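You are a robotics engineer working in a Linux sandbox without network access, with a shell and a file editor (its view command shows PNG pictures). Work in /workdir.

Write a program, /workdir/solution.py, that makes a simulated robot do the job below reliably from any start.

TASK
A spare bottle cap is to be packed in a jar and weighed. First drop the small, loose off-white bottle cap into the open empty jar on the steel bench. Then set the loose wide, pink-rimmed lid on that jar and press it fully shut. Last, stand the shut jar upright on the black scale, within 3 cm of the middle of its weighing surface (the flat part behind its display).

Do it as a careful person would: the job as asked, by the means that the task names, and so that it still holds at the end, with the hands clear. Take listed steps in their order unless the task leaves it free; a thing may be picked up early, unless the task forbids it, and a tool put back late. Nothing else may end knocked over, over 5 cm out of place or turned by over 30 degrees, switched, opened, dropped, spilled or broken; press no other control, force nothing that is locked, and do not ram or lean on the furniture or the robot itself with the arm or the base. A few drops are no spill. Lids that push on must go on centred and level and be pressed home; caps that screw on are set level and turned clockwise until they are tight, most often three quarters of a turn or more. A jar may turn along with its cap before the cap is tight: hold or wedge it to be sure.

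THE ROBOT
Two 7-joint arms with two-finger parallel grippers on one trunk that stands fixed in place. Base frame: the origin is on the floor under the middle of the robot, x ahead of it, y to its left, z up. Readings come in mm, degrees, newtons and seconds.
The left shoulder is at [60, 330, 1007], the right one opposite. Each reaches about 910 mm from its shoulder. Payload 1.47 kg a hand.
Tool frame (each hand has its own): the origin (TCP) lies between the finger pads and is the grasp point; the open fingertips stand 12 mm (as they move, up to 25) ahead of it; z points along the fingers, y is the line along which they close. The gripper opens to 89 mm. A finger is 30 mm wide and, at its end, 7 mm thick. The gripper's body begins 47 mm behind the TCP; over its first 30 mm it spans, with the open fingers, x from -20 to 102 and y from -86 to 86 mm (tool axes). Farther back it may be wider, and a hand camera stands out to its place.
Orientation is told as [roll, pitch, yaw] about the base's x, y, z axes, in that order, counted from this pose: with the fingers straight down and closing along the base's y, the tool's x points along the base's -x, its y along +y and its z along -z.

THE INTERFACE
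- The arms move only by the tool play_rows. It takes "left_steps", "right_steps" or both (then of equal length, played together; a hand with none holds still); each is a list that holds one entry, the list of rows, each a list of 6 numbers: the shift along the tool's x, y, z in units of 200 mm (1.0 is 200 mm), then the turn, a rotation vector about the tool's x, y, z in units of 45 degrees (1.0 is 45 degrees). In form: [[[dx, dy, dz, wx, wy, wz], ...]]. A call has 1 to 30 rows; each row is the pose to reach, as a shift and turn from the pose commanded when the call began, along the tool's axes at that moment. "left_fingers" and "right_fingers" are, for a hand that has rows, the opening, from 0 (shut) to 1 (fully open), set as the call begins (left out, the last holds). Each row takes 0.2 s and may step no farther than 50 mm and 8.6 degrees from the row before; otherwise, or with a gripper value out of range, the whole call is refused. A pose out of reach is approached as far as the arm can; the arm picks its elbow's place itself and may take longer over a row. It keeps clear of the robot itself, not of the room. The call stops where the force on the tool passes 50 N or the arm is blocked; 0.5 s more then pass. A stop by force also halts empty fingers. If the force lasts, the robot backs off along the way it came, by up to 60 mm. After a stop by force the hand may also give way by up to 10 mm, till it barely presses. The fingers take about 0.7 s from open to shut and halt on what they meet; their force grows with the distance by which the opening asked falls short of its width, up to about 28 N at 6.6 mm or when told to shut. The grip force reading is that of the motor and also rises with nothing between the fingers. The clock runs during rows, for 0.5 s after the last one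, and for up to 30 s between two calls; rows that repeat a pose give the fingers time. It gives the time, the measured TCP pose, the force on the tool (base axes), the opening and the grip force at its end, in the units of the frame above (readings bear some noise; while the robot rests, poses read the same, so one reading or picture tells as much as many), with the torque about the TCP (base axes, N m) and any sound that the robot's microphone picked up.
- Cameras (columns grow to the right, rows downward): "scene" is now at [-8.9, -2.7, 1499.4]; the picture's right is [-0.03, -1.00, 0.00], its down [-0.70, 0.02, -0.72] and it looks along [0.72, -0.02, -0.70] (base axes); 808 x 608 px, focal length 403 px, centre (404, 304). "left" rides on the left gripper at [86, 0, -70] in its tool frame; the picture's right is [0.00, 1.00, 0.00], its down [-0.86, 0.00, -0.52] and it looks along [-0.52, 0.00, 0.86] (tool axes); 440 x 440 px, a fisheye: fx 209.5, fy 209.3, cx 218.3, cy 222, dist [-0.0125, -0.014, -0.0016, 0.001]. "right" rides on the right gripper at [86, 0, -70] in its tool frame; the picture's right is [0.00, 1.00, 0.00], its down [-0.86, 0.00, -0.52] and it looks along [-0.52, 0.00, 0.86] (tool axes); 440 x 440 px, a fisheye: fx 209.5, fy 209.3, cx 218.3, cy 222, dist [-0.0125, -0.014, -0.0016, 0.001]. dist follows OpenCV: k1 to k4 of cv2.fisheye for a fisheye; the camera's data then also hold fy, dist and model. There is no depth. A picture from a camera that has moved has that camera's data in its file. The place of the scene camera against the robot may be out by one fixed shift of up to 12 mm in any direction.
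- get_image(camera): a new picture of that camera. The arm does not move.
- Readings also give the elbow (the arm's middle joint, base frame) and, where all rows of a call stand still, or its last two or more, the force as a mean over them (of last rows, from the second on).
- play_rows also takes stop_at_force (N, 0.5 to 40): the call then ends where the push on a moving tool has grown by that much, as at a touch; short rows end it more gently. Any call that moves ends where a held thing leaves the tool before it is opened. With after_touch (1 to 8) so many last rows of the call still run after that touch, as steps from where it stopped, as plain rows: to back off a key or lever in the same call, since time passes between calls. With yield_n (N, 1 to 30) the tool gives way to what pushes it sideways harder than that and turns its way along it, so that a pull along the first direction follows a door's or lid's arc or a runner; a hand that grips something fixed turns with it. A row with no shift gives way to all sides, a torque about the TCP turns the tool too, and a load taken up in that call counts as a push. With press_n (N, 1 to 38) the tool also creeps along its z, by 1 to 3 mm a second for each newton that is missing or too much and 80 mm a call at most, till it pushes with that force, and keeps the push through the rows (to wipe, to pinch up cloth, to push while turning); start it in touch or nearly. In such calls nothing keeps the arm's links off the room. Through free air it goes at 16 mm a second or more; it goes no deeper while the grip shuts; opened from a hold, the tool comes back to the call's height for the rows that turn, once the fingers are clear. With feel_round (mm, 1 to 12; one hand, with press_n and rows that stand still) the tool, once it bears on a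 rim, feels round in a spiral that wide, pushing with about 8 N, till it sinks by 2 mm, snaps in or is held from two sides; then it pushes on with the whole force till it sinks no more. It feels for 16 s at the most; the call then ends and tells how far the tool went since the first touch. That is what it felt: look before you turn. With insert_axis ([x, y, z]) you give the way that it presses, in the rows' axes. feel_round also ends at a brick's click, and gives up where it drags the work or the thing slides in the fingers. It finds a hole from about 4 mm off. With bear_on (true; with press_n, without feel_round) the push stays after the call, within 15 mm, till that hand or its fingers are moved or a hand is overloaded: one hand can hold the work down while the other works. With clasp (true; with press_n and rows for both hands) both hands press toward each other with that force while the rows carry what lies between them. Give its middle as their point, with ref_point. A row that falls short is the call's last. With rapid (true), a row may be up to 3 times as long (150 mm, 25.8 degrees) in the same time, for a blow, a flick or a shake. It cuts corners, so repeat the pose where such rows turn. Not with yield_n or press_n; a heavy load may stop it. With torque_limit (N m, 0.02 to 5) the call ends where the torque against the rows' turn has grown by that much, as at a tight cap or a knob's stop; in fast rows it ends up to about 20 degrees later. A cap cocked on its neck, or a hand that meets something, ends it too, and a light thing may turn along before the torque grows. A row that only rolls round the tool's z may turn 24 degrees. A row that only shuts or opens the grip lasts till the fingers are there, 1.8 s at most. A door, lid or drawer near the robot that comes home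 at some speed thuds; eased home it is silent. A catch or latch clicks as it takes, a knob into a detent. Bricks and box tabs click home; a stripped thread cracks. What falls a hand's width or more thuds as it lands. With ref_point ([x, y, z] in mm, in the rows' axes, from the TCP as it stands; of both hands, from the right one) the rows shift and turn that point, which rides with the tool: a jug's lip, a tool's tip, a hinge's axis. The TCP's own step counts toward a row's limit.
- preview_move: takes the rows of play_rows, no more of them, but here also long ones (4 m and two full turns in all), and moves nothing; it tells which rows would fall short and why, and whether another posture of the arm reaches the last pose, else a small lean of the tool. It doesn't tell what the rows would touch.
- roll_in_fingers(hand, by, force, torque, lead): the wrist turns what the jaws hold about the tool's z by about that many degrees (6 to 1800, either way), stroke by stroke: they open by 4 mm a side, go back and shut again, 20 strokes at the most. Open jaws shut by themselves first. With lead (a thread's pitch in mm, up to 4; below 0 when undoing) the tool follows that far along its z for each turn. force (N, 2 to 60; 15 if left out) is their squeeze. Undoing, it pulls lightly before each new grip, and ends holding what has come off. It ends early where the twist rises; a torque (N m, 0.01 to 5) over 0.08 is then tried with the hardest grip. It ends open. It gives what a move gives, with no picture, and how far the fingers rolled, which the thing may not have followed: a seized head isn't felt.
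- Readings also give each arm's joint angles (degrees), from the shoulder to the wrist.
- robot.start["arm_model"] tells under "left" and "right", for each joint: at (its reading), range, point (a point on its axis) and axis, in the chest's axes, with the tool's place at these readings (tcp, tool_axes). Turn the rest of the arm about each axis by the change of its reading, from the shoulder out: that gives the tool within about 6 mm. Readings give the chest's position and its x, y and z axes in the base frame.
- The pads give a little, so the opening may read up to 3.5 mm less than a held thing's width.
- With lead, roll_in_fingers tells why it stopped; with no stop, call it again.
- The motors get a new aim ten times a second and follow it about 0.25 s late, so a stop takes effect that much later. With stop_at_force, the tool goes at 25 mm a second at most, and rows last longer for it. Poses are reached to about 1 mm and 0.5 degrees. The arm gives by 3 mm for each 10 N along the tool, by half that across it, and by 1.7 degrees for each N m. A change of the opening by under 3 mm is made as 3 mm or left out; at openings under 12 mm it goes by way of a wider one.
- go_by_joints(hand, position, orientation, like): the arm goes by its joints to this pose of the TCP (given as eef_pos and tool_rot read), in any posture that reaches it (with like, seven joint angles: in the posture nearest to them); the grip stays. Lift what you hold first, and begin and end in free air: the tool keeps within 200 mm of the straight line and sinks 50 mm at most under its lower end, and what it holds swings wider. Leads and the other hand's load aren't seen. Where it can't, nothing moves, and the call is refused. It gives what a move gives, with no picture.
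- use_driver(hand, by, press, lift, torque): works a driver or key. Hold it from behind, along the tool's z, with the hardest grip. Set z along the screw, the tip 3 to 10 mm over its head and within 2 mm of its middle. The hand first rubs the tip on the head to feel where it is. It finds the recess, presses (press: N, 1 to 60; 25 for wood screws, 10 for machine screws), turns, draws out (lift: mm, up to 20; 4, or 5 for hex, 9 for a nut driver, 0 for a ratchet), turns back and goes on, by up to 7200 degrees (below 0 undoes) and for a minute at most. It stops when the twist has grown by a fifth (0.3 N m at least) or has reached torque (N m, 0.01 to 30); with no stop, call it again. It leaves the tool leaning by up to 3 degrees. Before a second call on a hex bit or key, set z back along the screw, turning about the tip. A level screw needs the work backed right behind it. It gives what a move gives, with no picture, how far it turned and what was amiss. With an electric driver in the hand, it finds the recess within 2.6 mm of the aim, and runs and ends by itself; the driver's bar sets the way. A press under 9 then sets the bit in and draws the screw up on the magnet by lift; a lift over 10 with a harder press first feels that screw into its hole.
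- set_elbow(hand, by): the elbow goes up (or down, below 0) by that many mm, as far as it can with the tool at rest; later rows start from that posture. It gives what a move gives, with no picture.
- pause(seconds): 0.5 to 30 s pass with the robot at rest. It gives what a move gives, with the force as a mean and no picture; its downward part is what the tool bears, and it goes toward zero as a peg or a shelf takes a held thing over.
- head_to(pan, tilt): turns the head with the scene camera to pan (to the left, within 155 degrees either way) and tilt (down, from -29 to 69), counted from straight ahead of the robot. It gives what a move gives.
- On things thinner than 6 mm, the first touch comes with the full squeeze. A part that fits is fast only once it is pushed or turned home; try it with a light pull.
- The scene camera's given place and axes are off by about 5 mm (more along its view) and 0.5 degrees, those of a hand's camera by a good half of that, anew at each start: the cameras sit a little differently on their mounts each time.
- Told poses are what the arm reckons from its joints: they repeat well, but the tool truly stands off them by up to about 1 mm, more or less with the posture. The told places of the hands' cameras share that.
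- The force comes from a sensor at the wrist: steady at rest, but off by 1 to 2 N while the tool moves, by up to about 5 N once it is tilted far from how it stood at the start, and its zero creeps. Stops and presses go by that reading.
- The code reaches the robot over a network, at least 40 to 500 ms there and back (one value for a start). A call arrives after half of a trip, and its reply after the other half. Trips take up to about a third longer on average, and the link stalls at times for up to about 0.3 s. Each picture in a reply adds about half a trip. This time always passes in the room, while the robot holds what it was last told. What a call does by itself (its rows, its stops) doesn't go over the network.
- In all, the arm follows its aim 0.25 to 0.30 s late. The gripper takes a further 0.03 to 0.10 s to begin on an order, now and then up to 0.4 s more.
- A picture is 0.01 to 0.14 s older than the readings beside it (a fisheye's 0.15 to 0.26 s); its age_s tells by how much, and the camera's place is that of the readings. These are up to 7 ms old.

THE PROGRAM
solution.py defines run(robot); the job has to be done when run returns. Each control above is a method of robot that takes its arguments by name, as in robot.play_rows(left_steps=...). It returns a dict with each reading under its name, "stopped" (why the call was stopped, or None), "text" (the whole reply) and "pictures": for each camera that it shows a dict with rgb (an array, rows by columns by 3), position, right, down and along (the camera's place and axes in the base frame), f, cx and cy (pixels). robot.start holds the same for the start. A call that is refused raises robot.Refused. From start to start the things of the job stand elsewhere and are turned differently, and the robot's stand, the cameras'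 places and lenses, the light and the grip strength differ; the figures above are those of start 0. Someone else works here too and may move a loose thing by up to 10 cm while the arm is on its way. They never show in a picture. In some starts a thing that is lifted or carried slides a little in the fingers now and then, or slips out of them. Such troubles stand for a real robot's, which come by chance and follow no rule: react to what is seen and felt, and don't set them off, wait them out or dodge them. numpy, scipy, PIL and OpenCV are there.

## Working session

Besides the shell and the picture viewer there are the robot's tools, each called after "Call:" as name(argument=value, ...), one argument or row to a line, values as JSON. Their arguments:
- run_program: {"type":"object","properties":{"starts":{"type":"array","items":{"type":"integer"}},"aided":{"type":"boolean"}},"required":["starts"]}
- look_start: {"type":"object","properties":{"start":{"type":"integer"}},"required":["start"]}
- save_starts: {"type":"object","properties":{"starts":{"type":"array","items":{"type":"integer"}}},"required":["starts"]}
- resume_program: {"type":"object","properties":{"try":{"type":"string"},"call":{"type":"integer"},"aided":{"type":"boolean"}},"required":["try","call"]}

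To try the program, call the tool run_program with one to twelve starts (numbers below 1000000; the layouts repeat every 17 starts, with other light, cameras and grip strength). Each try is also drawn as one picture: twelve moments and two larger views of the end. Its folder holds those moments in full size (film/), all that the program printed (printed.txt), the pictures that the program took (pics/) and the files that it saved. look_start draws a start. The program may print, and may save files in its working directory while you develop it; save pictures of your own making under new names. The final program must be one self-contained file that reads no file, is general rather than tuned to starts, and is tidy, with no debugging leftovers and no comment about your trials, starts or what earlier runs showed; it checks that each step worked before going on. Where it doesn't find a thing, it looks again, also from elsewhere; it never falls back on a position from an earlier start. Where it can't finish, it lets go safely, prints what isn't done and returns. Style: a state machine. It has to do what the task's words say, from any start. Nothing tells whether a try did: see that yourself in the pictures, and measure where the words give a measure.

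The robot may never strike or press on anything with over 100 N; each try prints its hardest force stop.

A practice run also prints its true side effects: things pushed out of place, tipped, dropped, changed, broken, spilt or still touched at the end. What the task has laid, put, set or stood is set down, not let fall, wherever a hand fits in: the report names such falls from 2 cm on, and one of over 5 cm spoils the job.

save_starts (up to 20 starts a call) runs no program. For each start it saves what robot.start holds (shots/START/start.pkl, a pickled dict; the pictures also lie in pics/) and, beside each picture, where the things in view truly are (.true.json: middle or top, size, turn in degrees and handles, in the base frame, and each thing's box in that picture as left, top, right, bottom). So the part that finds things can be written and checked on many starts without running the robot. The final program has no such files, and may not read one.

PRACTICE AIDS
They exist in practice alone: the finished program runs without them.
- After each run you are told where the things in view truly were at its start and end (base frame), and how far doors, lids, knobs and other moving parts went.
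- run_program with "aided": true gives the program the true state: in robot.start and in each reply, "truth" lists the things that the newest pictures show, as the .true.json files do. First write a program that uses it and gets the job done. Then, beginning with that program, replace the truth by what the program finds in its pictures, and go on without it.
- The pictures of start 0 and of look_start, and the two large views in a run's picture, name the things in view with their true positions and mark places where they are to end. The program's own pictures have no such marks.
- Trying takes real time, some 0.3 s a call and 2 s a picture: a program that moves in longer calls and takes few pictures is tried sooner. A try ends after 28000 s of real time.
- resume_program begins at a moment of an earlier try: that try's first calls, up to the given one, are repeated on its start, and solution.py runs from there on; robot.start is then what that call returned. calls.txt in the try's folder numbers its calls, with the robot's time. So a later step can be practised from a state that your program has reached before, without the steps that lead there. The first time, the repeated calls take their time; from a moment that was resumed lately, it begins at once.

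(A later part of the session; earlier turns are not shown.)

```bash
cd /workdir; cat dev/p3_motion.py; cat dev/rec.py; cat dev/flow.py; cat dev/lg.sh
```

```text
# ---------------------------------------------------------------- moving

@dataclass
class Load:
    """A round thing in the fingers."""
    name: str
    foot: np.ndarray        # the middle of its underside, in the tool's frame
    lean: float             # the hand's lean at which it is level
    origin: np.ndarray      # where its underside was when it was taken

    def axes(self):
        """Its own axes, z upward, in the tool's frame."""
        return tool_axes(0.0, self.lean).T

    def points(self):
        radius, height = SIZES[self.name]
        return self.foot + Prism(np.zeros(2), radius, 0.0, height).corners() @ self.axes().T


class Arm:
    """One arm, moved in the base frame."""

    def __init__(self, robot, hand):
        self.robot, self.hand = robot, hand
        self.side = 1.0 if hand == "left" else -1.0
        self.load = None
        self.parked = False
        self.snapped = False        # whether a snap has been heard since this was last cleared
        self.mount = np.zeros(6)    # the camera's shift and turn on its mount
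        self.studies = []           # the sightings that the mount was worked out from
        self.read(robot.start)
        self.aim, self.aim_axes = self.place, self.axes

    def read(self, reply):
        self.place = np.array(reply[self.hand + "_eef_pos"], float)
        angles = reply[self.hand + "_tool_rot"]
        self.axes = Rotation.from_euler("xyz", angles, degrees=True).as_matrix() @ FINGERS_DOWN
        self.gap = float(reply[self.hand + "_finger_gap"])
        self.force = np.array(reply[self.hand + "_force"], float)
        self.stopped = reply.get("stopped")
        self.snapped = self.snapped or "snap" in str(reply.get("heard"))

    def bearing(self, xy):
        way = np.asarray(xy)[:2] - SHOULDERS[self.hand][:2]
        return np.degrees(np.arctan2(way[1], way[0]))

    def reaches(self, place, axes, spare=0.0):
        flange = place - 247.0 * axes[:, 2] - SHOULDERS[self.hand]
        along = flange @ axes[:, 2]
        across = np.linalg.norm(flange - along * axes[:, 2])
        return np.hypot(along, across - 76.0) + spare <= ARM_SPAN

    def outline(self, gap):
        """Points on the hand and on its load, in the tool's frame."""
        points = [box_points(box, 25.0) for box in HAND_BOXES + finger_boxes(gap)]
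        return np.vstack(points + ([self.load.points()] if self.load else []))

    def view(self):
        return View(self.robot.get_image(camera=self.hand)["pictures"][self.hand], self)

    def play(self, poses, gap=None, **options):
        """Send poses as rows. True if they were all played."""
        for first in range(0, len(poses), 30):
            chunk = poses[first:first + 30]
            rows = [np.r_[self.aim_axes.T @ (place - self.aim) / 200.0,
                          turn_between(self.aim_axes, axes) / 45.0].tolist()
                    for place, axes in chunk]
            order = {self.hand + "_steps": [rows]}
            if gap is not None:
                order[self.hand + "_fingers"] = float(np.clip(gap / OPEN_GAP, 0, 1))
            self.read(self.robot.play_rows(**order, **options))
            self.parked = False
            # The commanded pose is not told: it lies between the last row and the reading.
            place, axes = chunk[-1]
            trust = 1.0 if self.stopped or np.linalg.norm(self.place - place) > 2.0 else 0.3
            self.aim = place + trust * (self.place - place)
            self.aim_axes = axes @ turn(trust * turn_between(axes, self.axes))
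            if self.load and self.gap < 2 * SIZES[self.load.name][0] - 12.0:
                raise Trouble(f"the {self.load.name} slipped out of the fingers")
            if self.stopped:
                return False
        return True

    def rows_through(self, poses, step):
        """Evenly spaced poses from the commanded one through the given ones."""
        poses = [(self.aim, self.aim_axes)] + list(poses)
        turns = [turn_between(a[1], b[1]) for a, b in zip(poses, poses[1:])]
        lengths = [max(np.linalg.norm(b[0] - a[0]) / step, np.linalg.norm(w) / 7.0, 1e-6)
                   for a, b, w in zip(poses, poses[1:], turns)]
        marks = np.r_[0, np.cumsum(lengths)]
        rows = []
        for mark in np.linspace(0, marks[-1], int(np.ceil(marks[-1])) + 1)[1:]:
            i = min(np.searchsorted(marks, mark), len(lengths)) - 1
            share = (mark - marks[i]) / lengths[i]
            rows.append((poses[i][0] + share * (poses[i + 1][0] - poses[i][0]),
                         poses[i][1] @ turn(share * turns[i])))
        return rows

    def follow(self, poses, step=30.0, gap=None):
        """Go through free air, and make sure that the hand arrived."""
        rows = self.rows_through(poses, step)
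        played = self.play(rows + rows[-1:], gap)
        if not played or np.linalg.norm(self.place - poses[-1][0]) > 8.0:
            raise Trouble(f"the {self.hand} hand did not get where it was sent")

    def move(self, place, axes=None, step=20.0, gap=None):
        self.follow([(place, self.aim_axes if axes is None else axes)], step, gap)

    def rise(self, by, step=15.0):
        self.move(self.aim + by * UP, step=step)

    def settle(self, place, axes, tolerance=0.4):
        """Move, then take out what the reading shows to be left over."""
        self.move(place, axes)
        for _ in range(2):
            if distance(self.place, place) <= tolerance:
                break
            self.aim, self.aim_axes = self.place, self.axes
            self.move(place, axes)

    def lower(self, z, force=3.0, step=2.0):
        """Go straight down to the height z. True if the hand met something first."""
        rows = self.rows_through([(at(self.aim, z), self.aim_axes)], step)
        return not self.play(rows, stop_at_force=force)

    def set_gap(self, gap):
        if gap > self.gap:
            self.load = None
        self.play([(self.aim, self.aim_axes)], gap)

    def grip(self, name, foot, lean):
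        """Shut the fingers on a thing and check its width."""
        self.set_gap(0.0)
        if abs(self.gap - 2 * SIZES[name][0]) > (8.0 if name == "cap" else 4.0):
            raise Trouble(f"the fingers did not close on the {name}")
        self.load = Load(name, self.axes.T @ (foot - self.place), lean, foot)

    def weight(self):
        """The downward force on the hand at rest; only its changes tell."""
        self.read(self.robot.pause(seconds=1.5))
        return -self.force[2]

    def foot(self):
        return self.place + self.axes @ self.load.foot

    def tips(self):
        return self.place[2] - tip_depth(self.axes, self.gap)

    def watch_load(self, view):
        """Measure, by the lid's label, how the load sits in the fingers. Gives the label or None."""
        load = self.load
        rise = LABEL_HEIGHT + (SHUT_FOOT if load.name == "shut jar" else 0.0)
        axes = self.axes @ load.axes()
        middle = self.foot() + rise * axes[:, 2]
        for _ in range(2):
            measured = measure_circle(view, "lid", Disc(middle, LABEL_RADIUS, axes))
            if measured:
                label = measured[0]
                up = self.axes.T @ label.axes[:, 2]
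                lean = np.degrees(np.arctan2(-up[0], -up[2]))
                load.lean = lean if abs(lean - load.lean) > 1.2 else load.lean
                load.foot = self.axes.T @ (label.middle - self.place) - rise * load.axes()[:, 2]
                return label
            _, xy = find_round(view, "lid", grid(middle, 25.0, 2.0), middle[2] - LABEL_HEIGHT)
            middle = at(xy, middle[2])
        return None

    def facing(self, xy, swing, lean):
        """The hand's axes at a place, swung outward from the line to the shoulder."""
        return tool_axes(self.bearing(xy) + self.side * swing, lean)

    def gate(self, y):
        """A pose in front of the bench, above all that stands on it."""
        place = np.array([420.0, y, 1140.0])
        return place, self.facing(place, 30.0, 0.0)

    def park(self):
        """Fold the arm beside the robot, out of the head camera's way."""
        if self.parked:
            return
        place, axes = np.array([330.0, self.side * 400.0, 1200.0]), tool_axes(self.side * 40.0)
        angles = Rotation.from_matrix(axes @ FINGERS_DOWN).as_euler("xyz", degrees=True)
        if self.place[2] < 1150.0 or self.place[0] > 400.0:
            self.move(place, axes, step=40.0)
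        try:
            self.read(self.robot.go_by_joints(
                hand=self.hand, position=place.tolist(), orientation=angles.tolist(),
                like=[-14.0, -30.0, 0.0, 100.0, 0.0, 110.0, -150.0]))
            self.aim, self.aim_axes = self.place, self.axes
        except self.robot.Refused:
            self.move(place, axes, step=40.0)
        self.parked = True


def lowest_height(xy, axes, outline, obstacles, margin):
    """The lowest TCP height at xy that keeps the outline clear of the obstacles."""
    points = outline @ axes.T + at(xy, 0.0)
    height = -np.inf
    for obstacle in obstacles:
        near = obstacle.gap_to(points) < margin
        if near.any():
            height = max(height, obstacle.top + min(margin, 8.0) - points[near, 2].min())
    return height


def room_at(place, axes, outline, obstacles):
    """Roughly how much room the outline has to its sides in this pose."""
    for margin in (35.0, 25.0, 17.0, 11.0, 6.0, 3.0):
        if lowest_height(place, axes, outline, obstacles, margin) <= place[2]:
            return margin
    return 0.0


def plan_route(arm, goal, goal_axes, cruise, outline, obstacles):
    """Poses to the goal that keep to the cruising height and climb only where they must."""
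    start, start_axes = arm.aim, arm.aim_axes
    way = goal[:2] - start[:2]
    whole_turn = turn_between(start_axes, goal_axes)
    shares = np.linspace(0, 1, int(max(np.hypot(*way) / 12.0, np.linalg.norm(whole_turn) / 10.0)) + 2)
    all_axes = [start_axes @ turn(share * whole_turn) for share in shares]
    routes = []
    # An empty hand may go round the front of things; a load stays away from the bench's edge.
    for bend in (0.0, 0.2, 0.4) if arm.load else (0.0, -0.25, -0.5):
        track = start[:2] + np.outer(shares, way)
        track[:, 0] += bend * min(abs(way[1]), 260.0) * np.sin(np.pi * shares)
        run = np.r_[0, np.cumsum(np.linalg.norm(np.diff(track, axis=0), axis=1))]
        needed = np.array([max(cruise, lowest_height(xy, axes, outline, obstacles, 12.0))
                           for xy, axes in zip(track, all_axes)])
        cost = run[-1] * (1.0 + np.mean(needed - cruise) / 10.0)
        needed[0], needed[-1] = start[2], goal[2]
        slope = 2.5 if arm.load else 0.7
        heights = (needed[None, :] - slope * np.abs(run[:, None] - run[None, :])).max(axis=1)
        poses = [(at(xy, z), axes) for xy, z, axes in zip(track, heights, all_axes)]
        if all(arm.reaches(*pose, spare=-25.0) for pose in poses):
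            routes.append((cost + 200.0 * sum(not arm.reaches(*pose) for pose in poses), poses))
    if not routes:
        raise Trouble(f"the {arm.hand} hand has no free way")
    return min(routes, key=lambda route: route[0])[1] + [(goal, goal_axes)]
# ---- practice wrapper: logging
import pickle as _pk, sys as _sys, builtins as _bi, traceback as _tb
TRUTH={}; _LOG=open('log.txt','w')
def print(*a):
    _LOG.write('## '+' '.join(str(x) for x in a)+'\n'); _LOG.flush()
def _note(*a):
    _LOG.write('   '+' '.join(str(x) for x in a)+'\n'); _LOG.flush()
np.set_printoptions(suppress=True,precision=1,linewidth=200)
class _Spy:
    def __init__(s,r): s._r=r; s.start=r.start; s.Refused=r.Refused; s.n=0; s.last=r.start; s._t(r.start)
    def _t(s,rep):
        for t in rep.get('truth') or []:
            if t['name']=='lid' and t['size'][0]<60: continue
            TRUTH[t['name']]=t
    def __getattr__(s,name):
        f=getattr(s._r,name)
        def call(**kw):
            stack=[]; fr=_sys._getframe(1)
            while fr and fr.f_code.co_name!='run':
                stack.append(fr.f_code.co_name); fr=fr.f_back
            tag='/'.join([x for x in stack[::-1] if x not in ('play','follow','view')][:5])
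            s.n+=1
            try: rep=f(**kw)
            except s.Refused as e:
                _LOG.write(f"{s.n} {tag} REFUSED {e}\n"); raise
            s._t(rep)
            if name=='get_image':
                c=kw['camera']; tr={t['name'] if t['name']!='lid' or t['size'][0]>60 else 'mlid':t for t in rep.get('truth') or []}
                rd={k:v for k,v in s.last.items() if k.startswith(c+'_') or k=='clock'}
                arm=[a for a in _JOB.arms if a.hand==c]
                _pk.dump(dict(n=s.n,tag=tag,cam=c,pic=rep['pictures'][c],truth=tr,alltruth=dict(TRUTH),read=rd,mount=arm[0].mount if arm else None),open('rec.pkl','ab'))
                _LOG.write(f"{s.n} {tag} PIC {c} "+' '.join(f"{k[-3:]}{tr[k]['centre']}t{tr[k].get('tilt')}" for k in ('aloe gel cap','lid','used cream jar','kitchen scale') if k in tr).replace('.0','')+'\n')
            else:
                s.last=rep
                h='left' if 'left_steps' in kw or kw.get('hand')=='left' else 'right'
                _LOG.write(f"{s.n} {tag} t{rep['clock']} {h[0]} {rep[h+'_eef_pos']} {rep[h+'_tool_rot']} F{rep[h+'_force']} g{rep[h+'_finger_gap']} {'STOP '+rep['stopped'][27:120] if rep['stopped'] else ''} {rep.get('heard') or ''}\n")
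            _LOG.flush()
            return rep
        return call
def _wrap(cls,name,show):
    f=getattr(cls,name) if cls else globals()[name]
    def g(*a,**k):
        r=f(*a,**k); show(r,*a); return r
    setattr(cls,name,g) if cls else globals().__setitem__(name,g)
_SC=[]
_wrap(None,'find_round',lambda r,v,n,*a:_SC.append(f"{n[0]}{r[0]:.2f}"))
def _obs(r,b,v,names,*a):
    _note('saw',' '.join(f"{n}{b.things[n].xy}"+(f"h{b.things[n].foot-b.height:.1f}"+(f"t{b.label[0].tilt():.1f}" if b.label else '~') if n=='lid' else '') for n in sorted(r)),'missed',sorted(set(names)-r),' '.join(_SC)); _SC.clear()
_wrap(Bench,'observe',_obs)
_wrap(Arm,'watch_load',lambda r,a,v:_note('load',a.load.foot,'lean',round(float(a.load.lean),1),'foot',a.foot(),'tilt',None if r is None else round(r.tilt(),1)))
_wrap(None,'fit_mount',lambda r,st:_note('mount',r[0],round(r[1],2),[len(x[1]) for x in st]))
_wrap(Arm,'weight',lambda r,a:print('weight',r))
_wrap(Job,'tap',lambda r,j,xy,yaw:print('tap',None if r is None else r-at(j.bench.things['jar'].xy,j.bench.height)))
def run(robot):
    global _JOB
    spy=_Spy(robot); _JOB=Job(spy)
    try: _JOB.run()
    except Exception: print('CRASH',_tb.format_exc()[-900:])
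    print('t',spy.last['clock'],'calls',spy.n)
import sys,glob,re
# compact trace: states in order, with misses of the state's own target
for d in sorted(glob.glob(f'/workdir/runs/{sys.argv[1]}_start*'),key=lambda x:int(x.split('start')[1])):
    if len(sys.argv)>2 and d.split('start')[1] not in sys.argv[2:]: continue
    out=[];last=None;n=0
    for l in open(d+'/log.txt'):
        if l.startswith('##'): out.append('<'+re.sub(r'(\.\d)\d+',r'\1',l[3:].strip())+'>'); continue
        if l[0]==' ' or not l[0].isdigit(): continue
        p=l.split(); st=p[1].split('/')[0]
        if st!=last: out.append(f"{st}@{p[0]}"); last=st
        if 'find/look_from' in p[1] and 'PIC' in l: out.append('?')
        if 'calibrate' in p[1] and 'PIC' in l: out.append(p[3][0])
        if 'snap' in l: out.append('SNAP')
        if 'thud' in l: out.append('THUD')
    print(d.split('/')[-1],re.sub(r'\b([rl?]) (?=[rl?]\b|\?)',r'\1',' '.join(out)))
#!/bin/bash
# lg.sh run from to : compact log between call numbers
awk -v a=$2 -v b=$3 '/^[0-9]/{n=$1} n>=a&&n<=b' /workdir/runs/$1/log.txt | sed -E 's/ale\[[^]]*\]t0//; s/STOP .*changed by as much.*/STOP/; s/\]t0/]/g; s/, /,/g; s/ +/ /g; s/take_arm\///; s/\/(go|look|move)( |$)/ /' | cut -c1-${4:-190}
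```

Call:
run_program(
  starts=[105,109,103,104,111,112,113,114,115,116,117,118],
)

```text
start 105: the program ran to its end; ended at 161 s after 117 calls; force stops 0; side effects: none; picture: runs/015_start105/film.png
truly, at the start (base frame, mm): aloe gel cap middle [620.0, -221.0, 889.0], turned 180.0 degrees; used cream jar middle [631.0, 42.0, 905.0], turned 175.0 degrees; kitchen scale pan top [716.0, 179.0, 898.0], turned -90.0 degrees; lid middle [688.0, -331.0, 1081.0], turned -85.0 degrees; aloe gel flip lid middle [620.0, -221.0, 902.0], turned to -0.0 degrees (shut 0.0, open 150.0); lid middle [630.0, -121.0, 885.0], turned 180.0 degrees
truly, at the end (base frame, mm): used cream jar middle [715.0, 176.0, 923.0], turned -171.0 degrees; kitchen scale pan top [716.0, 179.0, 898.0], turned -90.0 degrees; lid middle [688.0, -331.0, 1081.0], turned -85.0 degrees; mouthwash bottle middle [688.0, -331.0, 986.0], turned -85.0 degrees
truly, parts that move: aloe gel flip lid turns from 0 (shut) to 150 (open) degrees: -0 at the start, -0 to -0 on the way, -0 at the end; shampoo bottle flip lid turns from 0 (shut) to 150 (open) degrees: -0 at the start, -0 to -0 on the way, -0 at the end; right bench drawer slides from 0 (shut) to 360 (open) mm: 0 at the start, 0 to 0 on the way, 0 at the end; middle bench drawer slides from 0 (shut) to 360 (open) mm: 0 at the start, 0 to 0 on the way, 0 at the end; kitchen scale tare button slides from 0 (shut) to 2 (open) mm: -0 at the start, -0 to -0 on the way, -0 at the end

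start 109: the program ran to its end; ended at 158 s after 123 calls; force stops 0; side effects: none; picture: runs/015_start109/film.png
truly, at the start (base frame, mm): aloe gel cap middle [663.0, -160.0, 889.0], turned 180.0 degrees; used cream jar middle [676.0, 37.0, 905.0], turned -80.0 degrees; kitchen scale pan top [759.0, 240.0, 898.0], turned -90.0 degrees; kitchen scale tare button middle [655.0, 185.0, 899.0], slid to -0.0 (shut 0.0, open 2.0)
truly, at the end (base frame, mm): used cream jar middle [760.0, 241.0, 923.0], turned -62.0 degrees; kitchen scale pan top [759.0, 240.0, 898.0], turned -90.0 degrees; lid middle [731.0, -270.0, 1081.0], turned -85.0 degrees
truly, parts that move: kitchen scale tare button slides from 0 (shut) to 2 (open) mm: -0 at the start, -0 to -0 on the way, -0 at the end; aloe gel flip lid turns from 0 (shut) to 150 (open) degrees: -0 at the start, -0 to -0 on the way, -0 at the end; shampoo bottle flip lid turns from 0 (shut) to 150 (open) degrees: -0 at the start, -0 to -0 on the way, -0 at the end; right bench drawer slides from 0 (shut) to 360 (open) mm: 0 at the start, 0 to 0 on the way, 0 at the end; middle bench drawer slides from 0 (shut) to 360 (open) mm: 0 at the start, 0 to 0 on the way, 0 at the end; left bench drawer slides from 0 (shut) to 360 (open) mm: 0 at the start, 0 to 0 on the way, 0 at the end

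start 103: the program ran to its end; ended at 148 s after 115 calls; force stops 0; side effects: none; picture: runs/015_start103/film.png
truly, at the start (base frame, mm): aloe gel cap middle [570.0, -260.0, 889.0], turned 180.0 degrees; used cream jar middle [585.0, -23.0, 905.0], turned -134.0 degrees; kitchen scale pan top [666.0, 140.0, 898.0], turned -90.0 degrees; lid middle [638.0, -370.0, 1081.0], turned -85.0 degrees; aloe gel flip lid middle [570.0, -260.0, 902.0], turned to -0.0 degrees (shut 0.0, open 150.0); lid middle [580.0, -160.0, 885.0], turned 180.0 degrees; kitchen scale tare button middle [562.0, 85.0, 899.0], slid to -0.0 (shut 0.0, open 2.0); mouthwash bottle middle [638.0, -370.0, 986.0], turned -85.0 degrees; kitchen scale middle [648.0, 140.0, 889.0], turned -90.0 degrees; shampoo bottle flip lid middle [770.0, -280.0, 1080.0], turned to -0.0 degrees (shut 0.0, open 150.0)
truly, at the end (base frame, mm): used cream jar middle [668.0, 141.0, 923.0], turned -117.0 degrees; kitchen scale pan top [666.0, 140.0, 898.0], turned -90.0 degrees; lid middle [638.0, -370.0, 1081.0], turned -85.0 degrees; mouthwash bottle middle [638.0, -370.0, 986.0], turned -85.0 degrees; stacking box middle [678.0, 510.0, 970.0], turned -90.0 degrees
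truly, parts that move: aloe gel flip lid turns from 0 (shut) to 150 (open) degrees: -0 at the start, -0 to -0 on the way, -0 at the end; kitchen scale tare button slides from 0 (shut) to 2 (open) mm: -0 at the start, -0 to -0 on the way, -0 at the end; shampoo bottle flip lid turns from 0 (shut) to 150 (open) degrees: -0 at the start, -0 to -0 on the way, -0 at the end; right bench drawer slides from 0 (shut) to 360 (open) mm: 0 at the start, 0 to 0 on the way, 0 at the end; middle bench drawer slides from 0 (shut) to 360 (open) mm: 0 at the start, 0 to 0 on the way, 0 at the end

start 104: the program ran to its end; ended at 198 s after 129 calls; force stops 0; side effects: none; picture: runs/015_start104/film.png
truly, at the start (base frame, mm): aloe gel cap middle [570.0, -289.0, 889.0], turned 180.0 degrees; used cream jar middle [618.0, -31.0, 905.0], turned -109.0 degrees; kitchen scale pan top [666.0, 111.0, 898.0], turned -90.0 degrees; kitchen scale tare button middle [562.0, 56.0, 899.0], slid to -0.0 (shut 0.0, open 2.0); lid middle [638.0, -399.0, 1081.0], turned -85.0 degrees; aloe gel flip lid middle [570.0, -289.0, 902.0], turned to -0.0 degrees (shut 0.0, open 150.0); lid middle [580.0, -189.0, 885.0], turned 180.0 degrees; kitchen scale middle [648.0, 111.0, 889.0], turned -90.0 degrees; mouthwash bottle middle [638.0, -399.0, 986.0], turned -85.0 degrees
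truly, at the end (base frame, mm): used cream jar middle [665.0, 112.0, 923.0], turned -96.0 degrees; kitchen scale pan top [666.0, 111.0, 898.0], turned -90.0 degrees; lid middle [638.0, -399.0, 1081.0], turned -85.0 degrees; mouthwash bottle middle [638.0, -399.0, 986.0], turned -85.0 degrees; stacking box middle [678.0, 481.0, 970.0], turned -90.0 degrees
truly, parts that move: kitchen scale tare button slides from 0 (shut) to 2 (open) mm: -0 at the start, -0 to -0 on the way, -0 at the end; aloe gel flip lid turns from 0 (shut) to 150 (open) degrees: -0 at the start, -0 to -0 on the way, -0 at the end; shampoo bottle flip lid turns from 0 (shut) to 150 (open) degrees: -0 at the start, -0 to -0 on the way, -0 at the end; right bench drawer slides from 0 (shut) to 360 (open) mm: 0 at the start, 0 to 0 on the way, 0 at the end; middle bench drawer slides from 0 (shut) to 360 (open) mm: 0 at the start, 0 to 0 on the way, 0 at the end

start 111: the program ran to its end; ended at 249 s after 166 calls; force stops 0; side effects: none; picture: runs/015_start111/film.png
truly, at the start (base frame, mm): aloe gel cap middle [570.0, -255.0, 889.0], turned 180.0 degrees; used cream jar middle [608.0, -28.0, 905.0], turned 84.0 degrees; kitchen scale pan top [666.0, 145.0, 898.0], turned -90.0 degrees; lid middle [638.0, -365.0, 1081.0], turned -85.0 degrees; aloe gel flip lid middle [570.0, -255.0, 902.0], turned to -0.0 degrees (shut 0.0, open 150.0); lid middle [580.0, -155.0, 885.0], turned 180.0 degrees; kitchen scale tare button middle [562.0, 90.0, 899.0], slid to -0.0 (shut 0.0, open 2.0); mouthwash bottle middle [638.0, -365.0, 986.0], turned -85.0 degrees; kitchen scale middle [648.0, 145.0, 889.0], turned -90.0 degrees; shampoo bottle flip lid middle [770.0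, -275.0, 1080.0], turned to -0.0 degrees (shut 0.0, open 150.0)
truly, at the end (base frame, mm): used cream jar middle [665.0, 146.0, 923.0], turned 100.0 degrees; kitchen scale pan top [666.0, 145.0, 898.0], turned -90.0 degrees; lid middle [638.0, -365.0, 1081.0], turned -85.0 degrees; mouthwash bottle middle [638.0, -365.0, 986.0], turned -85.0 degrees; stacking box middle [678.0, 515.0, 970.0], turned -90.0 degrees
truly, parts that move: aloe gel flip lid turns from 0 (shut) to 150 (open) degrees: -0 at the start, -0 to -0 on the way, -0 at the end; kitchen scale tare button slides from 0 (shut) to 2 (open) mm: -0 at the start, -0 to -0 on the way, -0 at the end; shampoo bottle flip lid turns from 0 (shut) to 150 (open) degrees: -0 at the start, -0 to -0 on the way, -0 at the end; right bench drawer slides from 0 (shut) to 360 (open) mm: 0 at the start, 0 to 0 on the way, 0 at the end; middle bench drawer slides from 0 (shut) to 360 (open) mm: 0 at the start, 0 to 0 on the way, 0 at the end

start 112: the program ran to its end; ended at 158 s after 113 calls; force stops 0; side effects: none; picture: runs/015_start112/film.png
truly, at the start (base frame, mm): aloe gel cap middle [570.0, -325.0, 889.0], turned 180.0 degrees; used cream jar middle [615.0, -69.0, 905.0], turned -26.0 degrees; kitchen scale pan top [666.0, 75.0, 898.0], turned -90.0 degrees; kitchen scale tare button middle [562.0, 20.0, 899.0], slid to -0.0 (shut 0.0, open 2.0); kitchen scale middle [648.0, 75.0, 889.0], turned -90.0 degrees; lid middle [580.0, -225.0, 885.0], turned 180.0 degrees; aloe gel flip lid middle [570.0, -325.0, 902.0], turned to -0.0 degrees (shut 0.0, open 150.0); lid middle [638.0, -435.0, 1081.0], turned -85.0 degrees; mouthwash bottle middle [638.0, -435.0,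 986.0], turned -85.0 degrees
truly, at the end (base frame, mm): aloe gel cap middle [671.0, 75.0, 911.0], turned -82.0 degrees; used cream jar middle [669.0, 74.0, 923.0], turned -18.0 degrees; kitchen scale pan top [666.0, 75.0, 898.0], turned -90.0 degrees; lid middle [638.0, -435.0, 1081.0], turned -85.0 degrees; mouthwash bottle middle [638.0, -435.0, 986.0], turned -85.0 degrees; stacking box middle [678.0, 445.0, 970.0], turned -90.0 degrees
truly, parts that move: kitchen scale tare button slides from 0 (shut) to 2 (open) mm: -0 at the start, -0 to -0 on the way, -0 at the end; aloe gel flip lid turns from 0 (shut) to 150 (open) degrees: -0 at the start, -0 to -0 on the way, -0 at the end; shampoo bottle flip lid turns from 0 (shut) to 150 (open) degrees: -0 at the start, -0 to -0 on the way, -0 at the end; right bench drawer slides from 0 (shut) to 360 (open) mm: 0 at the start, 0 to 0 on the way, 0 at the end; middle bench drawer slides from 0 (shut) to 360 (open) mm: 0 at the start, 0 to 0 on the way, 0 at the end

start 113: the program ran to its end; ended at 196 s after 117 calls; force stops 0; side effects: none; picture: runs/015_start113/film.png
truly, at the start (base frame, mm): aloe gel cap middle [570.0, -287.0, 889.0], turned 180.0 degrees; used cream jar middle [590.0, -94.0, 905.0], turned -97.0 degrees; kitchen scale pan top [666.0, 113.0, 898.0], turned -90.0 degrees; kitchen scale tare button middle [562.0, 58.0, 899.0], slid to -0.0 (shut 0.0, open 2.0); kitchen scale middle [648.0, 113.0, 889.0], turned -90.0 degrees; lid middle [638.0, -397.0, 1081.0], turned -85.0 degrees; lid middle [580.0, -187.0, 885.0], turned 180.0 degrees; aloe gel flip lid middle [570.0, -287.0, 902.0], turned to -0.0 degrees (shut 0.0, open 150.0)
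truly, at the end (base frame, mm): used cream jar middle [667.0, 111.0, 923.0], turned -75.0 degrees; kitchen scale pan top [666.0, 114.0, 898.0], turned -90.0 degrees; lid middle [638.0, -397.0, 1081.0], turned -85.0 degrees; mouthwash bottle middle [638.0, -397.0, 986.0], turned -85.0 degrees; stacking box middle [678.0, 483.0, 970.0], turned -90.0 degrees
truly, parts that move: kitchen scale tare button slides from 0 (shut) to 2 (open) mm: -0 at the start, -0 to -0 on the way, -0 at the end; aloe gel flip lid turns from 0 (shut) to 150 (open) degrees: -0 at the start, -0 to -0 on the way, -0 at the end; shampoo bottle flip lid turns from 0 (shut) to 150 (open) degrees: -0 at the start, -0 to -0 on the way, -0 at the end; right bench drawer slides from 0 (shut) to 360 (open) mm: 0 at the start, 0 to 0 on the way, 0 at the end; middle bench drawer slides from 0 (shut) to 360 (open) mm: 0 at the start, 0 to 0 on the way, 0 at the end

start 114: the program ran to its end; ended at 179 s after 121 calls; force stops 0; side effects: none; picture: runs/015_start114/film.png
truly, at the start (base frame, mm): aloe gel cap middle [520.0, -210.0, 889.0], turned 180.0 degrees; used cream jar middle [560.0, 12.0, 905.0], turned 157.0 degrees; kitchen scale pan top [616.0, 190.0, 898.0], turned -90.0 degrees; kitchen scale tare button middle [512.0, 135.0, 899.0], slid to -0.0 (shut 0.0, open 2.0); lid middle [588.0, -320.0, 1081.0], turned -85.0 degrees; kitchen scale middle [598.0, 190.0, 889.0], turned -90.0 degrees; aloe gel flip lid middle [520.0, -210.0, 902.0], turned to -0.0 degrees (shut 0.0, open 150.0); mouthwash bottle middle [588.0, -320.0, 986.0], turned -85.0 degrees; lid middle [530.0, -110.0, 885.0], turned 180.0 degrees; shampoo bottle flip lid middle [720.0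, -230.0, 1080.0], turned to -0.0 degrees (shut 0.0, open 150.0)
truly, at the end (base frame, mm): used cream jar middle [619.0, 188.0, 923.0], turned 175.0 degrees; kitchen scale pan top [616.0, 190.0, 898.0], turned -90.0 degrees; lid middle [588.0, -320.0, 1081.0], turned -85.0 degrees; mouthwash bottle middle [588.0, -320.0, 986.0], turned -85.0 degrees; stacking box middle [628.0, 560.0, 970.0], turned -90.0 degrees; lid middle [619.0, 188.0, 946.0], turned -86.0 degrees; kitchen scale tare button middle [512.0, 135.0, 899.0], slid to -0.0 (shut 0.0, open 2.0); shampoo bottle flip lid middle [720.0, -230.0, 1080.0], turned to -0.0 degrees (shut 0.0, open 150.0)
truly, parts that move: kitchen scale tare button slides from 0 (shut) to 2 (open) mm: -0 at the start, -0 to -0 on the way, -0 at the end; aloe gel flip lid turns from 0 (shut) to 150 (open) degrees: -0 at the start, -0 to 0.1 on the way, -0 at the end; shampoo bottle flip lid turns from 0 (shut) to 150 (open) degrees: -0 at the start, -0 to -0 on the way, -0 at the end; right bench drawer slides from 0 (shut) to 360 (open) mm: 0 at the start, 0 to 0 on the way, 0 at the end; middle bench drawer slides from 0 (shut) to 360 (open) mm: 0 at the start, 0 to 0 on the way, 0 at the end; left bench drawer slides from 0 (shut) to 360 (open) mm: 0 at the start, 0 to 0 on the way, 0 at the end

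start 115: the program ran to its end; ended at 169 s after 118 calls; force stops 0; side effects: none; picture: runs/015_start115/film.png
truly, at the start (base frame, mm): aloe gel cap middle [571.0, -160.0, 889.0], turned 180.0 degrees; used cream jar middle [613.0, 69.0, 905.0], turned 69.0 degrees; kitchen scale pan top [667.0, 240.0, 898.0], turned -90.0 degrees; lid middle [639.0, -270.0, 1081.0], turned -85.0 degrees; aloe gel flip lid middle [571.0, -160.0, 902.0], turned to -0.0 degrees (shut 0.0, open 150.0); lid middle [581.0, -60.0, 885.0], turned 180.0 degrees; mouthwash bottle middle [639.0, -270.0, 986.0], turned -85.0 degrees; kitchen scale tare button middle [563.0, 185.0, 899.0], slid to -0.0 (shut 0.0, open 2.0); shampoo bottle flip lid middle [771.0, -180.0, 1080.0], turned to -0.0 degrees (shut 0.0, open 150.0)
truly, at the end (base frame, mm): used cream jar middle [665.0, 239.0, 923.0], turned 85.0 degrees; kitchen scale pan top [667.0, 240.0, 898.0], turned -90.0 degrees; lid middle [639.0, -270.0, 1081.0], turned -85.0 degrees; mouthwash bottle middle [639.0, -270.0, 986.0], turned -85.0 degrees; kitchen scale tare button middle [563.0, 185.0, 899.0], slid to -0.0 (shut 0.0, open 2.0); lid middle [665.0, 238.0, 947.0], turned -156.0 degrees
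truly, parts that move: aloe gel flip lid turns from 0 (shut) to 150 (open) degrees: -0 at the start, -0 to 0.1 on the way, -0 at the end; kitchen scale tare button slides from 0 (shut) to 2 (open) mm: -0 at the start, -0 to -0 on the way, -0 at the end; shampoo bottle flip lid turns from 0 (shut) to 150 (open) degrees: -0 at the start, -0 to -0 on the way, -0 at the end; right bench drawer slides from 0 (shut) to 360 (open) mm: 0 at the start, 0 to 0 on the way, 0 at the end; middle bench drawer slides from 0 (shut) to 360 (open) mm: 0 at the start, 0 to 0 on the way, 0 at the end; left bench drawer slides from 0 (shut) to 360 (open) mm: 0 at the start, 0 to 0 on the way, 0 at the end

start 116: the program ran to its end; ended at 171 s after 115 calls; force stops 0; side effects: none; picture: runs/015_start116/film.png
truly, at the start (base frame, mm): aloe gel cap middle [570.0, -238.0, 889.0], turned 180.0 degrees; used cream jar middle [628.0, -9.0, 905.0], turned -48.0 degrees; kitchen scale pan top [666.0, 162.0, 898.0], turned -90.0 degrees; kitchen scale tare button middle [562.0, 107.0, 899.0], slid to -0.0 (shut 0.0, open 2.0); lid middle [638.0, -348.0, 1081.0], turned -85.0 degrees; aloe gel flip lid middle [570.0, -238.0, 902.0], turned to -0.0 degrees (shut 0.0, open 150.0); lid middle [580.0, -138.0, 885.0], turned 180.0 degrees; kitchen scale middle [648.0, 162.0, 889.0], turned -90.0 degrees; mouthwash bottle middle [638.0, -348.0, 986.0], turned -85.0 degrees; shampoo bottle flip lid middle [770.0, -258.0, 1080.0], turned to -0.0 degrees (shut 0.0, open 150.0)
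truly, at the end (base frame, mm): used cream jar middle [669.0, 157.0, 923.0], turned -30.0 degrees; kitchen scale pan top [666.0, 162.0, 898.0], turned -90.0 degrees; lid middle [638.0, -348.0, 1081.0], turned -85.0 degrees; mouthwash bottle middle [638.0, -348.0, 986.0], turned -85.0 degrees; stacking box middle [678.0, 532.0, 970.0], turned -90.0 degrees
truly, parts that move: kitchen scale tare button slides from 0 (shut) to 2 (open) mm: -0 at the start, -0 to -0 on the way, -0 at the end; aloe gel flip lid turns from 0 (shut) to 150 (open) degrees: -0 at the start, -0 to -0 on the way, -0 at the end; shampoo bottle flip lid turns from 0 (shut) to 150 (open) degrees: -0 at the start, -0 to -0 on the way, -0 at the end; right bench drawer slides from 0 (shut) to 360 (open) mm: 0 at the start, 0 to 0 on the way, 0 at the end; middle bench drawer slides from 0 (shut) to 360 (open) mm: 0 at the start, 0 to 0 on the way, 0 at the end

start 117: the program ran to its end; ended at 183 s after 119 calls; force stops 0; side effects: none; picture: runs/015_start117/film.png
truly, at the start (base frame, mm): aloe gel cap middle [570.0, -177.0, 889.0], turned 180.0 degrees; used cream jar middle [591.0, 64.0, 905.0], turned 82.0 degrees; kitchen scale pan top [666.0, 223.0, 898.0], turned -90.0 degrees; lid middle [638.0, -287.0, 1081.0], turned -85.0 degrees; aloe gel flip lid middle [570.0, -177.0, 902.0], turned to -0.0 degrees (shut 0.0, open 150.0); lid middle [580.0, -77.0, 885.0], turned 180.0 degrees; kitchen scale tare button middle [562.0, 168.0, 899.0], slid to -0.0 (shut 0.0, open 2.0); mouthwash bottle middle [638.0, -287.0, 986.0], turned -85.0 degrees; shampoo bottle flip lid middle [770.0, -197.0, 1080.0], turned to -0.0 degrees (shut 0.0, open 150.0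); kitchen scale middle [648.0, 223.0, 889.0], turned -90.0 degrees; shampoo bottle middle [770.0, -197.0, 977.0], turned 180.0 degrees
truly, at the end (base frame, mm): used cream jar middle [666.0, 223.0, 923.0], turned 98.0 degrees; kitchen scale pan top [666.0, 223.0, 898.0], turned -90.0 degrees; lid middle [638.0, -287.0, 1081.0], turned -85.0 degrees; mouthwash bottle middle [638.0, -287.0, 986.0], turned -85.0 degrees; kitchen scale tare button middle [562.0, 168.0, 899.0], slid to -0.0 (shut 0.0, open 2.0)
truly, parts that move: aloe gel flip lid turns from 0 (shut) to 150 (open) degrees: -0 at the start, -0 to -0 on the way, -0 at the end; kitchen scale tare button slides from 0 (shut) to 2 (open) mm: -0 at the start, -0 to -0 on the way, -0 at the end; shampoo bottle flip lid turns from 0 (shut) to 150 (open) degrees: -0 at the start, -0 to -0 on the way, -0 at the end; right bench drawer slides from 0 (shut) to 360 (open) mm: 0 at the start, 0 to 0 on the way, 0 at the end; middle bench drawer slides from 0 (shut) to 360 (open) mm: 0 at the start, 0 to 0 on the way, 0 at the end

start 118: the program ran to its end; ended at 208 s after 131 calls; force stops 0; side effects: none; picture: runs/015_start118/film.png
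truly, at the start (base frame, mm): aloe gel cap middle [570.0, -300.0, 889.0], turned 180.0 degrees; used cream jar middle [633.0, -87.0, 905.0], turned 43.0 degrees; kitchen scale pan top [666.0, 100.0, 898.0], turned -90.0 degrees; kitchen scale tare button middle [562.0, 45.0, 899.0], slid to -0.0 (shut 0.0, open 2.0); lid middle [638.0, -410.0, 1081.0], turned -85.0 degrees; kitchen scale middle [648.0, 100.0, 889.0], turned -90.0 degrees
truly, at the end (base frame, mm): aloe gel cap middle [667.0, 99.0, 911.0], turned -79.0 degrees; used cream jar middle [668.0, 100.0, 923.0], turned 56.0 degrees; kitchen scale pan top [666.0, 100.0, 898.0], turned -90.0 degrees; lid middle [638.0, -410.0, 1081.0], turned -85.0 degrees; mouthwash bottle middle [638.0, -410.0, 986.0], turned -85.0 degrees; stacking box middle [678.0, 470.0, 970.0], turned -90.0 degrees
truly, parts that move: kitchen scale tare button slides from 0 (shut) to 2 (open) mm: -0 at the start, -0 to -0 on the way, -0 at the end; aloe gel flip lid turns from 0 (shut) to 150 (open) degrees: -0 at the start, -0 to -0 on the way, -0 at the end; shampoo bottle flip lid turns from 0 (shut) to 150 (open) degrees: -0 at the start, -0 to -0 on the way, -0 at the end; right bench drawer slides from 0 (shut) to 360 (open) mm: 0 at the start, 0 to 0 on the way, 0 at the end; middle bench drawer slides from 0 (shut) to 360 (open) mm: 0 at the start, 0 to 0 on the way, 0 at the end
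```

```bash
cd /workdir; python3 dev/flow.py 015 | sed -E 's/<tap [^>]*>/t/g'
```

```text
015_start103 survey@1 fetch_cap@5 rrrrrrr drop_cap@28 check_cap@35 fetch_lid@43 seat_lid@54 t press_lid@63 SNAP fetch_jar@73 lllllll set_jar@101 check_jar@108 survey@111 <The shut jar stands on the scale.> <t 147.6 calls 115>
015_start104 survey@1 fetch_cap@5 rrrrrrr drop_cap@28 check_cap@37 fetch_lid@45 seat_lid@56 t t t press_lid@77 SNAP fetch_jar@87 lllllll set_jar@115 check_jar@122 survey@125 <The shut jar stands on the scale.> <t 197.6 calls 129>
015_start105 survey@1 fetch_cap@5 rrrrrrr drop_cap@28 check_cap@35 fetch_lid@43 seat_lid@54 t press_lid@65 SNAP fetch_jar@75 lllllll set_jar@103 check_jar@110 survey@113 <The shut jar stands on the scale.> <t 160.4 calls 117>
015_start109 survey@1 fetch_cap@5 rrrrrrr drop_cap@28 check_cap@35 fetch_lid@43 seat_lid@54 t t t press_lid@75 SNAP fetch_jar@85 lllll set_jar@109 check_jar@116 survey@119 <The shut jar stands on the scale.> <t 157.9 calls 123>
015_start111 survey@1 fetch_cap@5 rrrrrrr drop_cap@28 <DROP_CAP: the cap slipped out of the fingers> recover@29 survey@32 fetch_cap@37 drop_cap@47 check_cap@54 fetch_lid@62 seat_lid@73 t t t t t t t t press_lid@118 SNAP fetch_jar@128 lllll set_jar@152 check_jar@159 survey@162 <The shut jar stands on the scale.> <t 248.0 calls 166>
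015_start112 survey@1 fetch_cap@6 rrrrrrr drop_cap@29 check_cap@36 fetch_lid@44 seat_lid@55 t t t t press_lid@78 SNAP fetch_jar@88 set_jar@99 check_jar@106 survey@109 <The shut jar stands on the scale.> <t 157.6 calls 113>
015_start113 survey@1 fetch_cap@5 rrrrrrr drop_cap@28 check_cap@37 fetch_lid@45 seat_lid@56 t press_lid@65 SNAP fetch_jar@75 llllll set_jar@101 <SET_JAR: the jar did not meet the scale where it should> recover@110 survey@113 <The shut jar stands on the scale.> <t 195.1 calls 117>
015_start114 survey@1 fetch_cap@5 rrrrrrr drop_cap@28 check_cap@39 fetch_lid@47 seat_lid@58 t press_lid@67 SNAP fetch_jar@79 lllllll set_jar@107 check_jar@114 survey@117 <The shut jar stands on the scale.> <t 178.4 calls 121>
015_start115 survey@1 fetch_cap@5 rrrrrrr drop_cap@28 check_cap@37 fetch_lid@45 seat_lid@56 t press_lid@66 SNAP fetch_jar@76 lllllll set_jar@104 check_jar@111 survey@114 <The shut jar stands on the scale.> <t 168.8 calls 118>
015_start116 survey@1 fetch_cap@5 rrrrrrr drop_cap@28 check_cap@35 fetch_lid@43 seat_lid@54 t press_lid@63 SNAP fetch_jar@73 lllllll set_jar@101 check_jar@108 survey@111 <The shut jar stands on the scale.> <t 170.5 calls 115>
015_start117 survey@1 fetch_cap@5 rrrrrrr drop_cap@28 check_cap@35 fetch_lid@43 seat_lid@54 t press_lid@65 SNAP fetch_jar@77 lllllll set_jar@105 check_jar@112 survey@115 <The shut jar stands on the scale.> <t 182.4 calls 119>
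015_start118 survey@1 fetch_cap@5 rrrrrrr drop_cap@28 check_cap@35 fetch_lid@43 seat_lid@54 t t t t t t t t press_lid@94 SNAP fetch_jar@106 set_jar@117 check_jar@124 survey@127 <The shut jar stands on the scale.> <t 207.1 calls 131>
```

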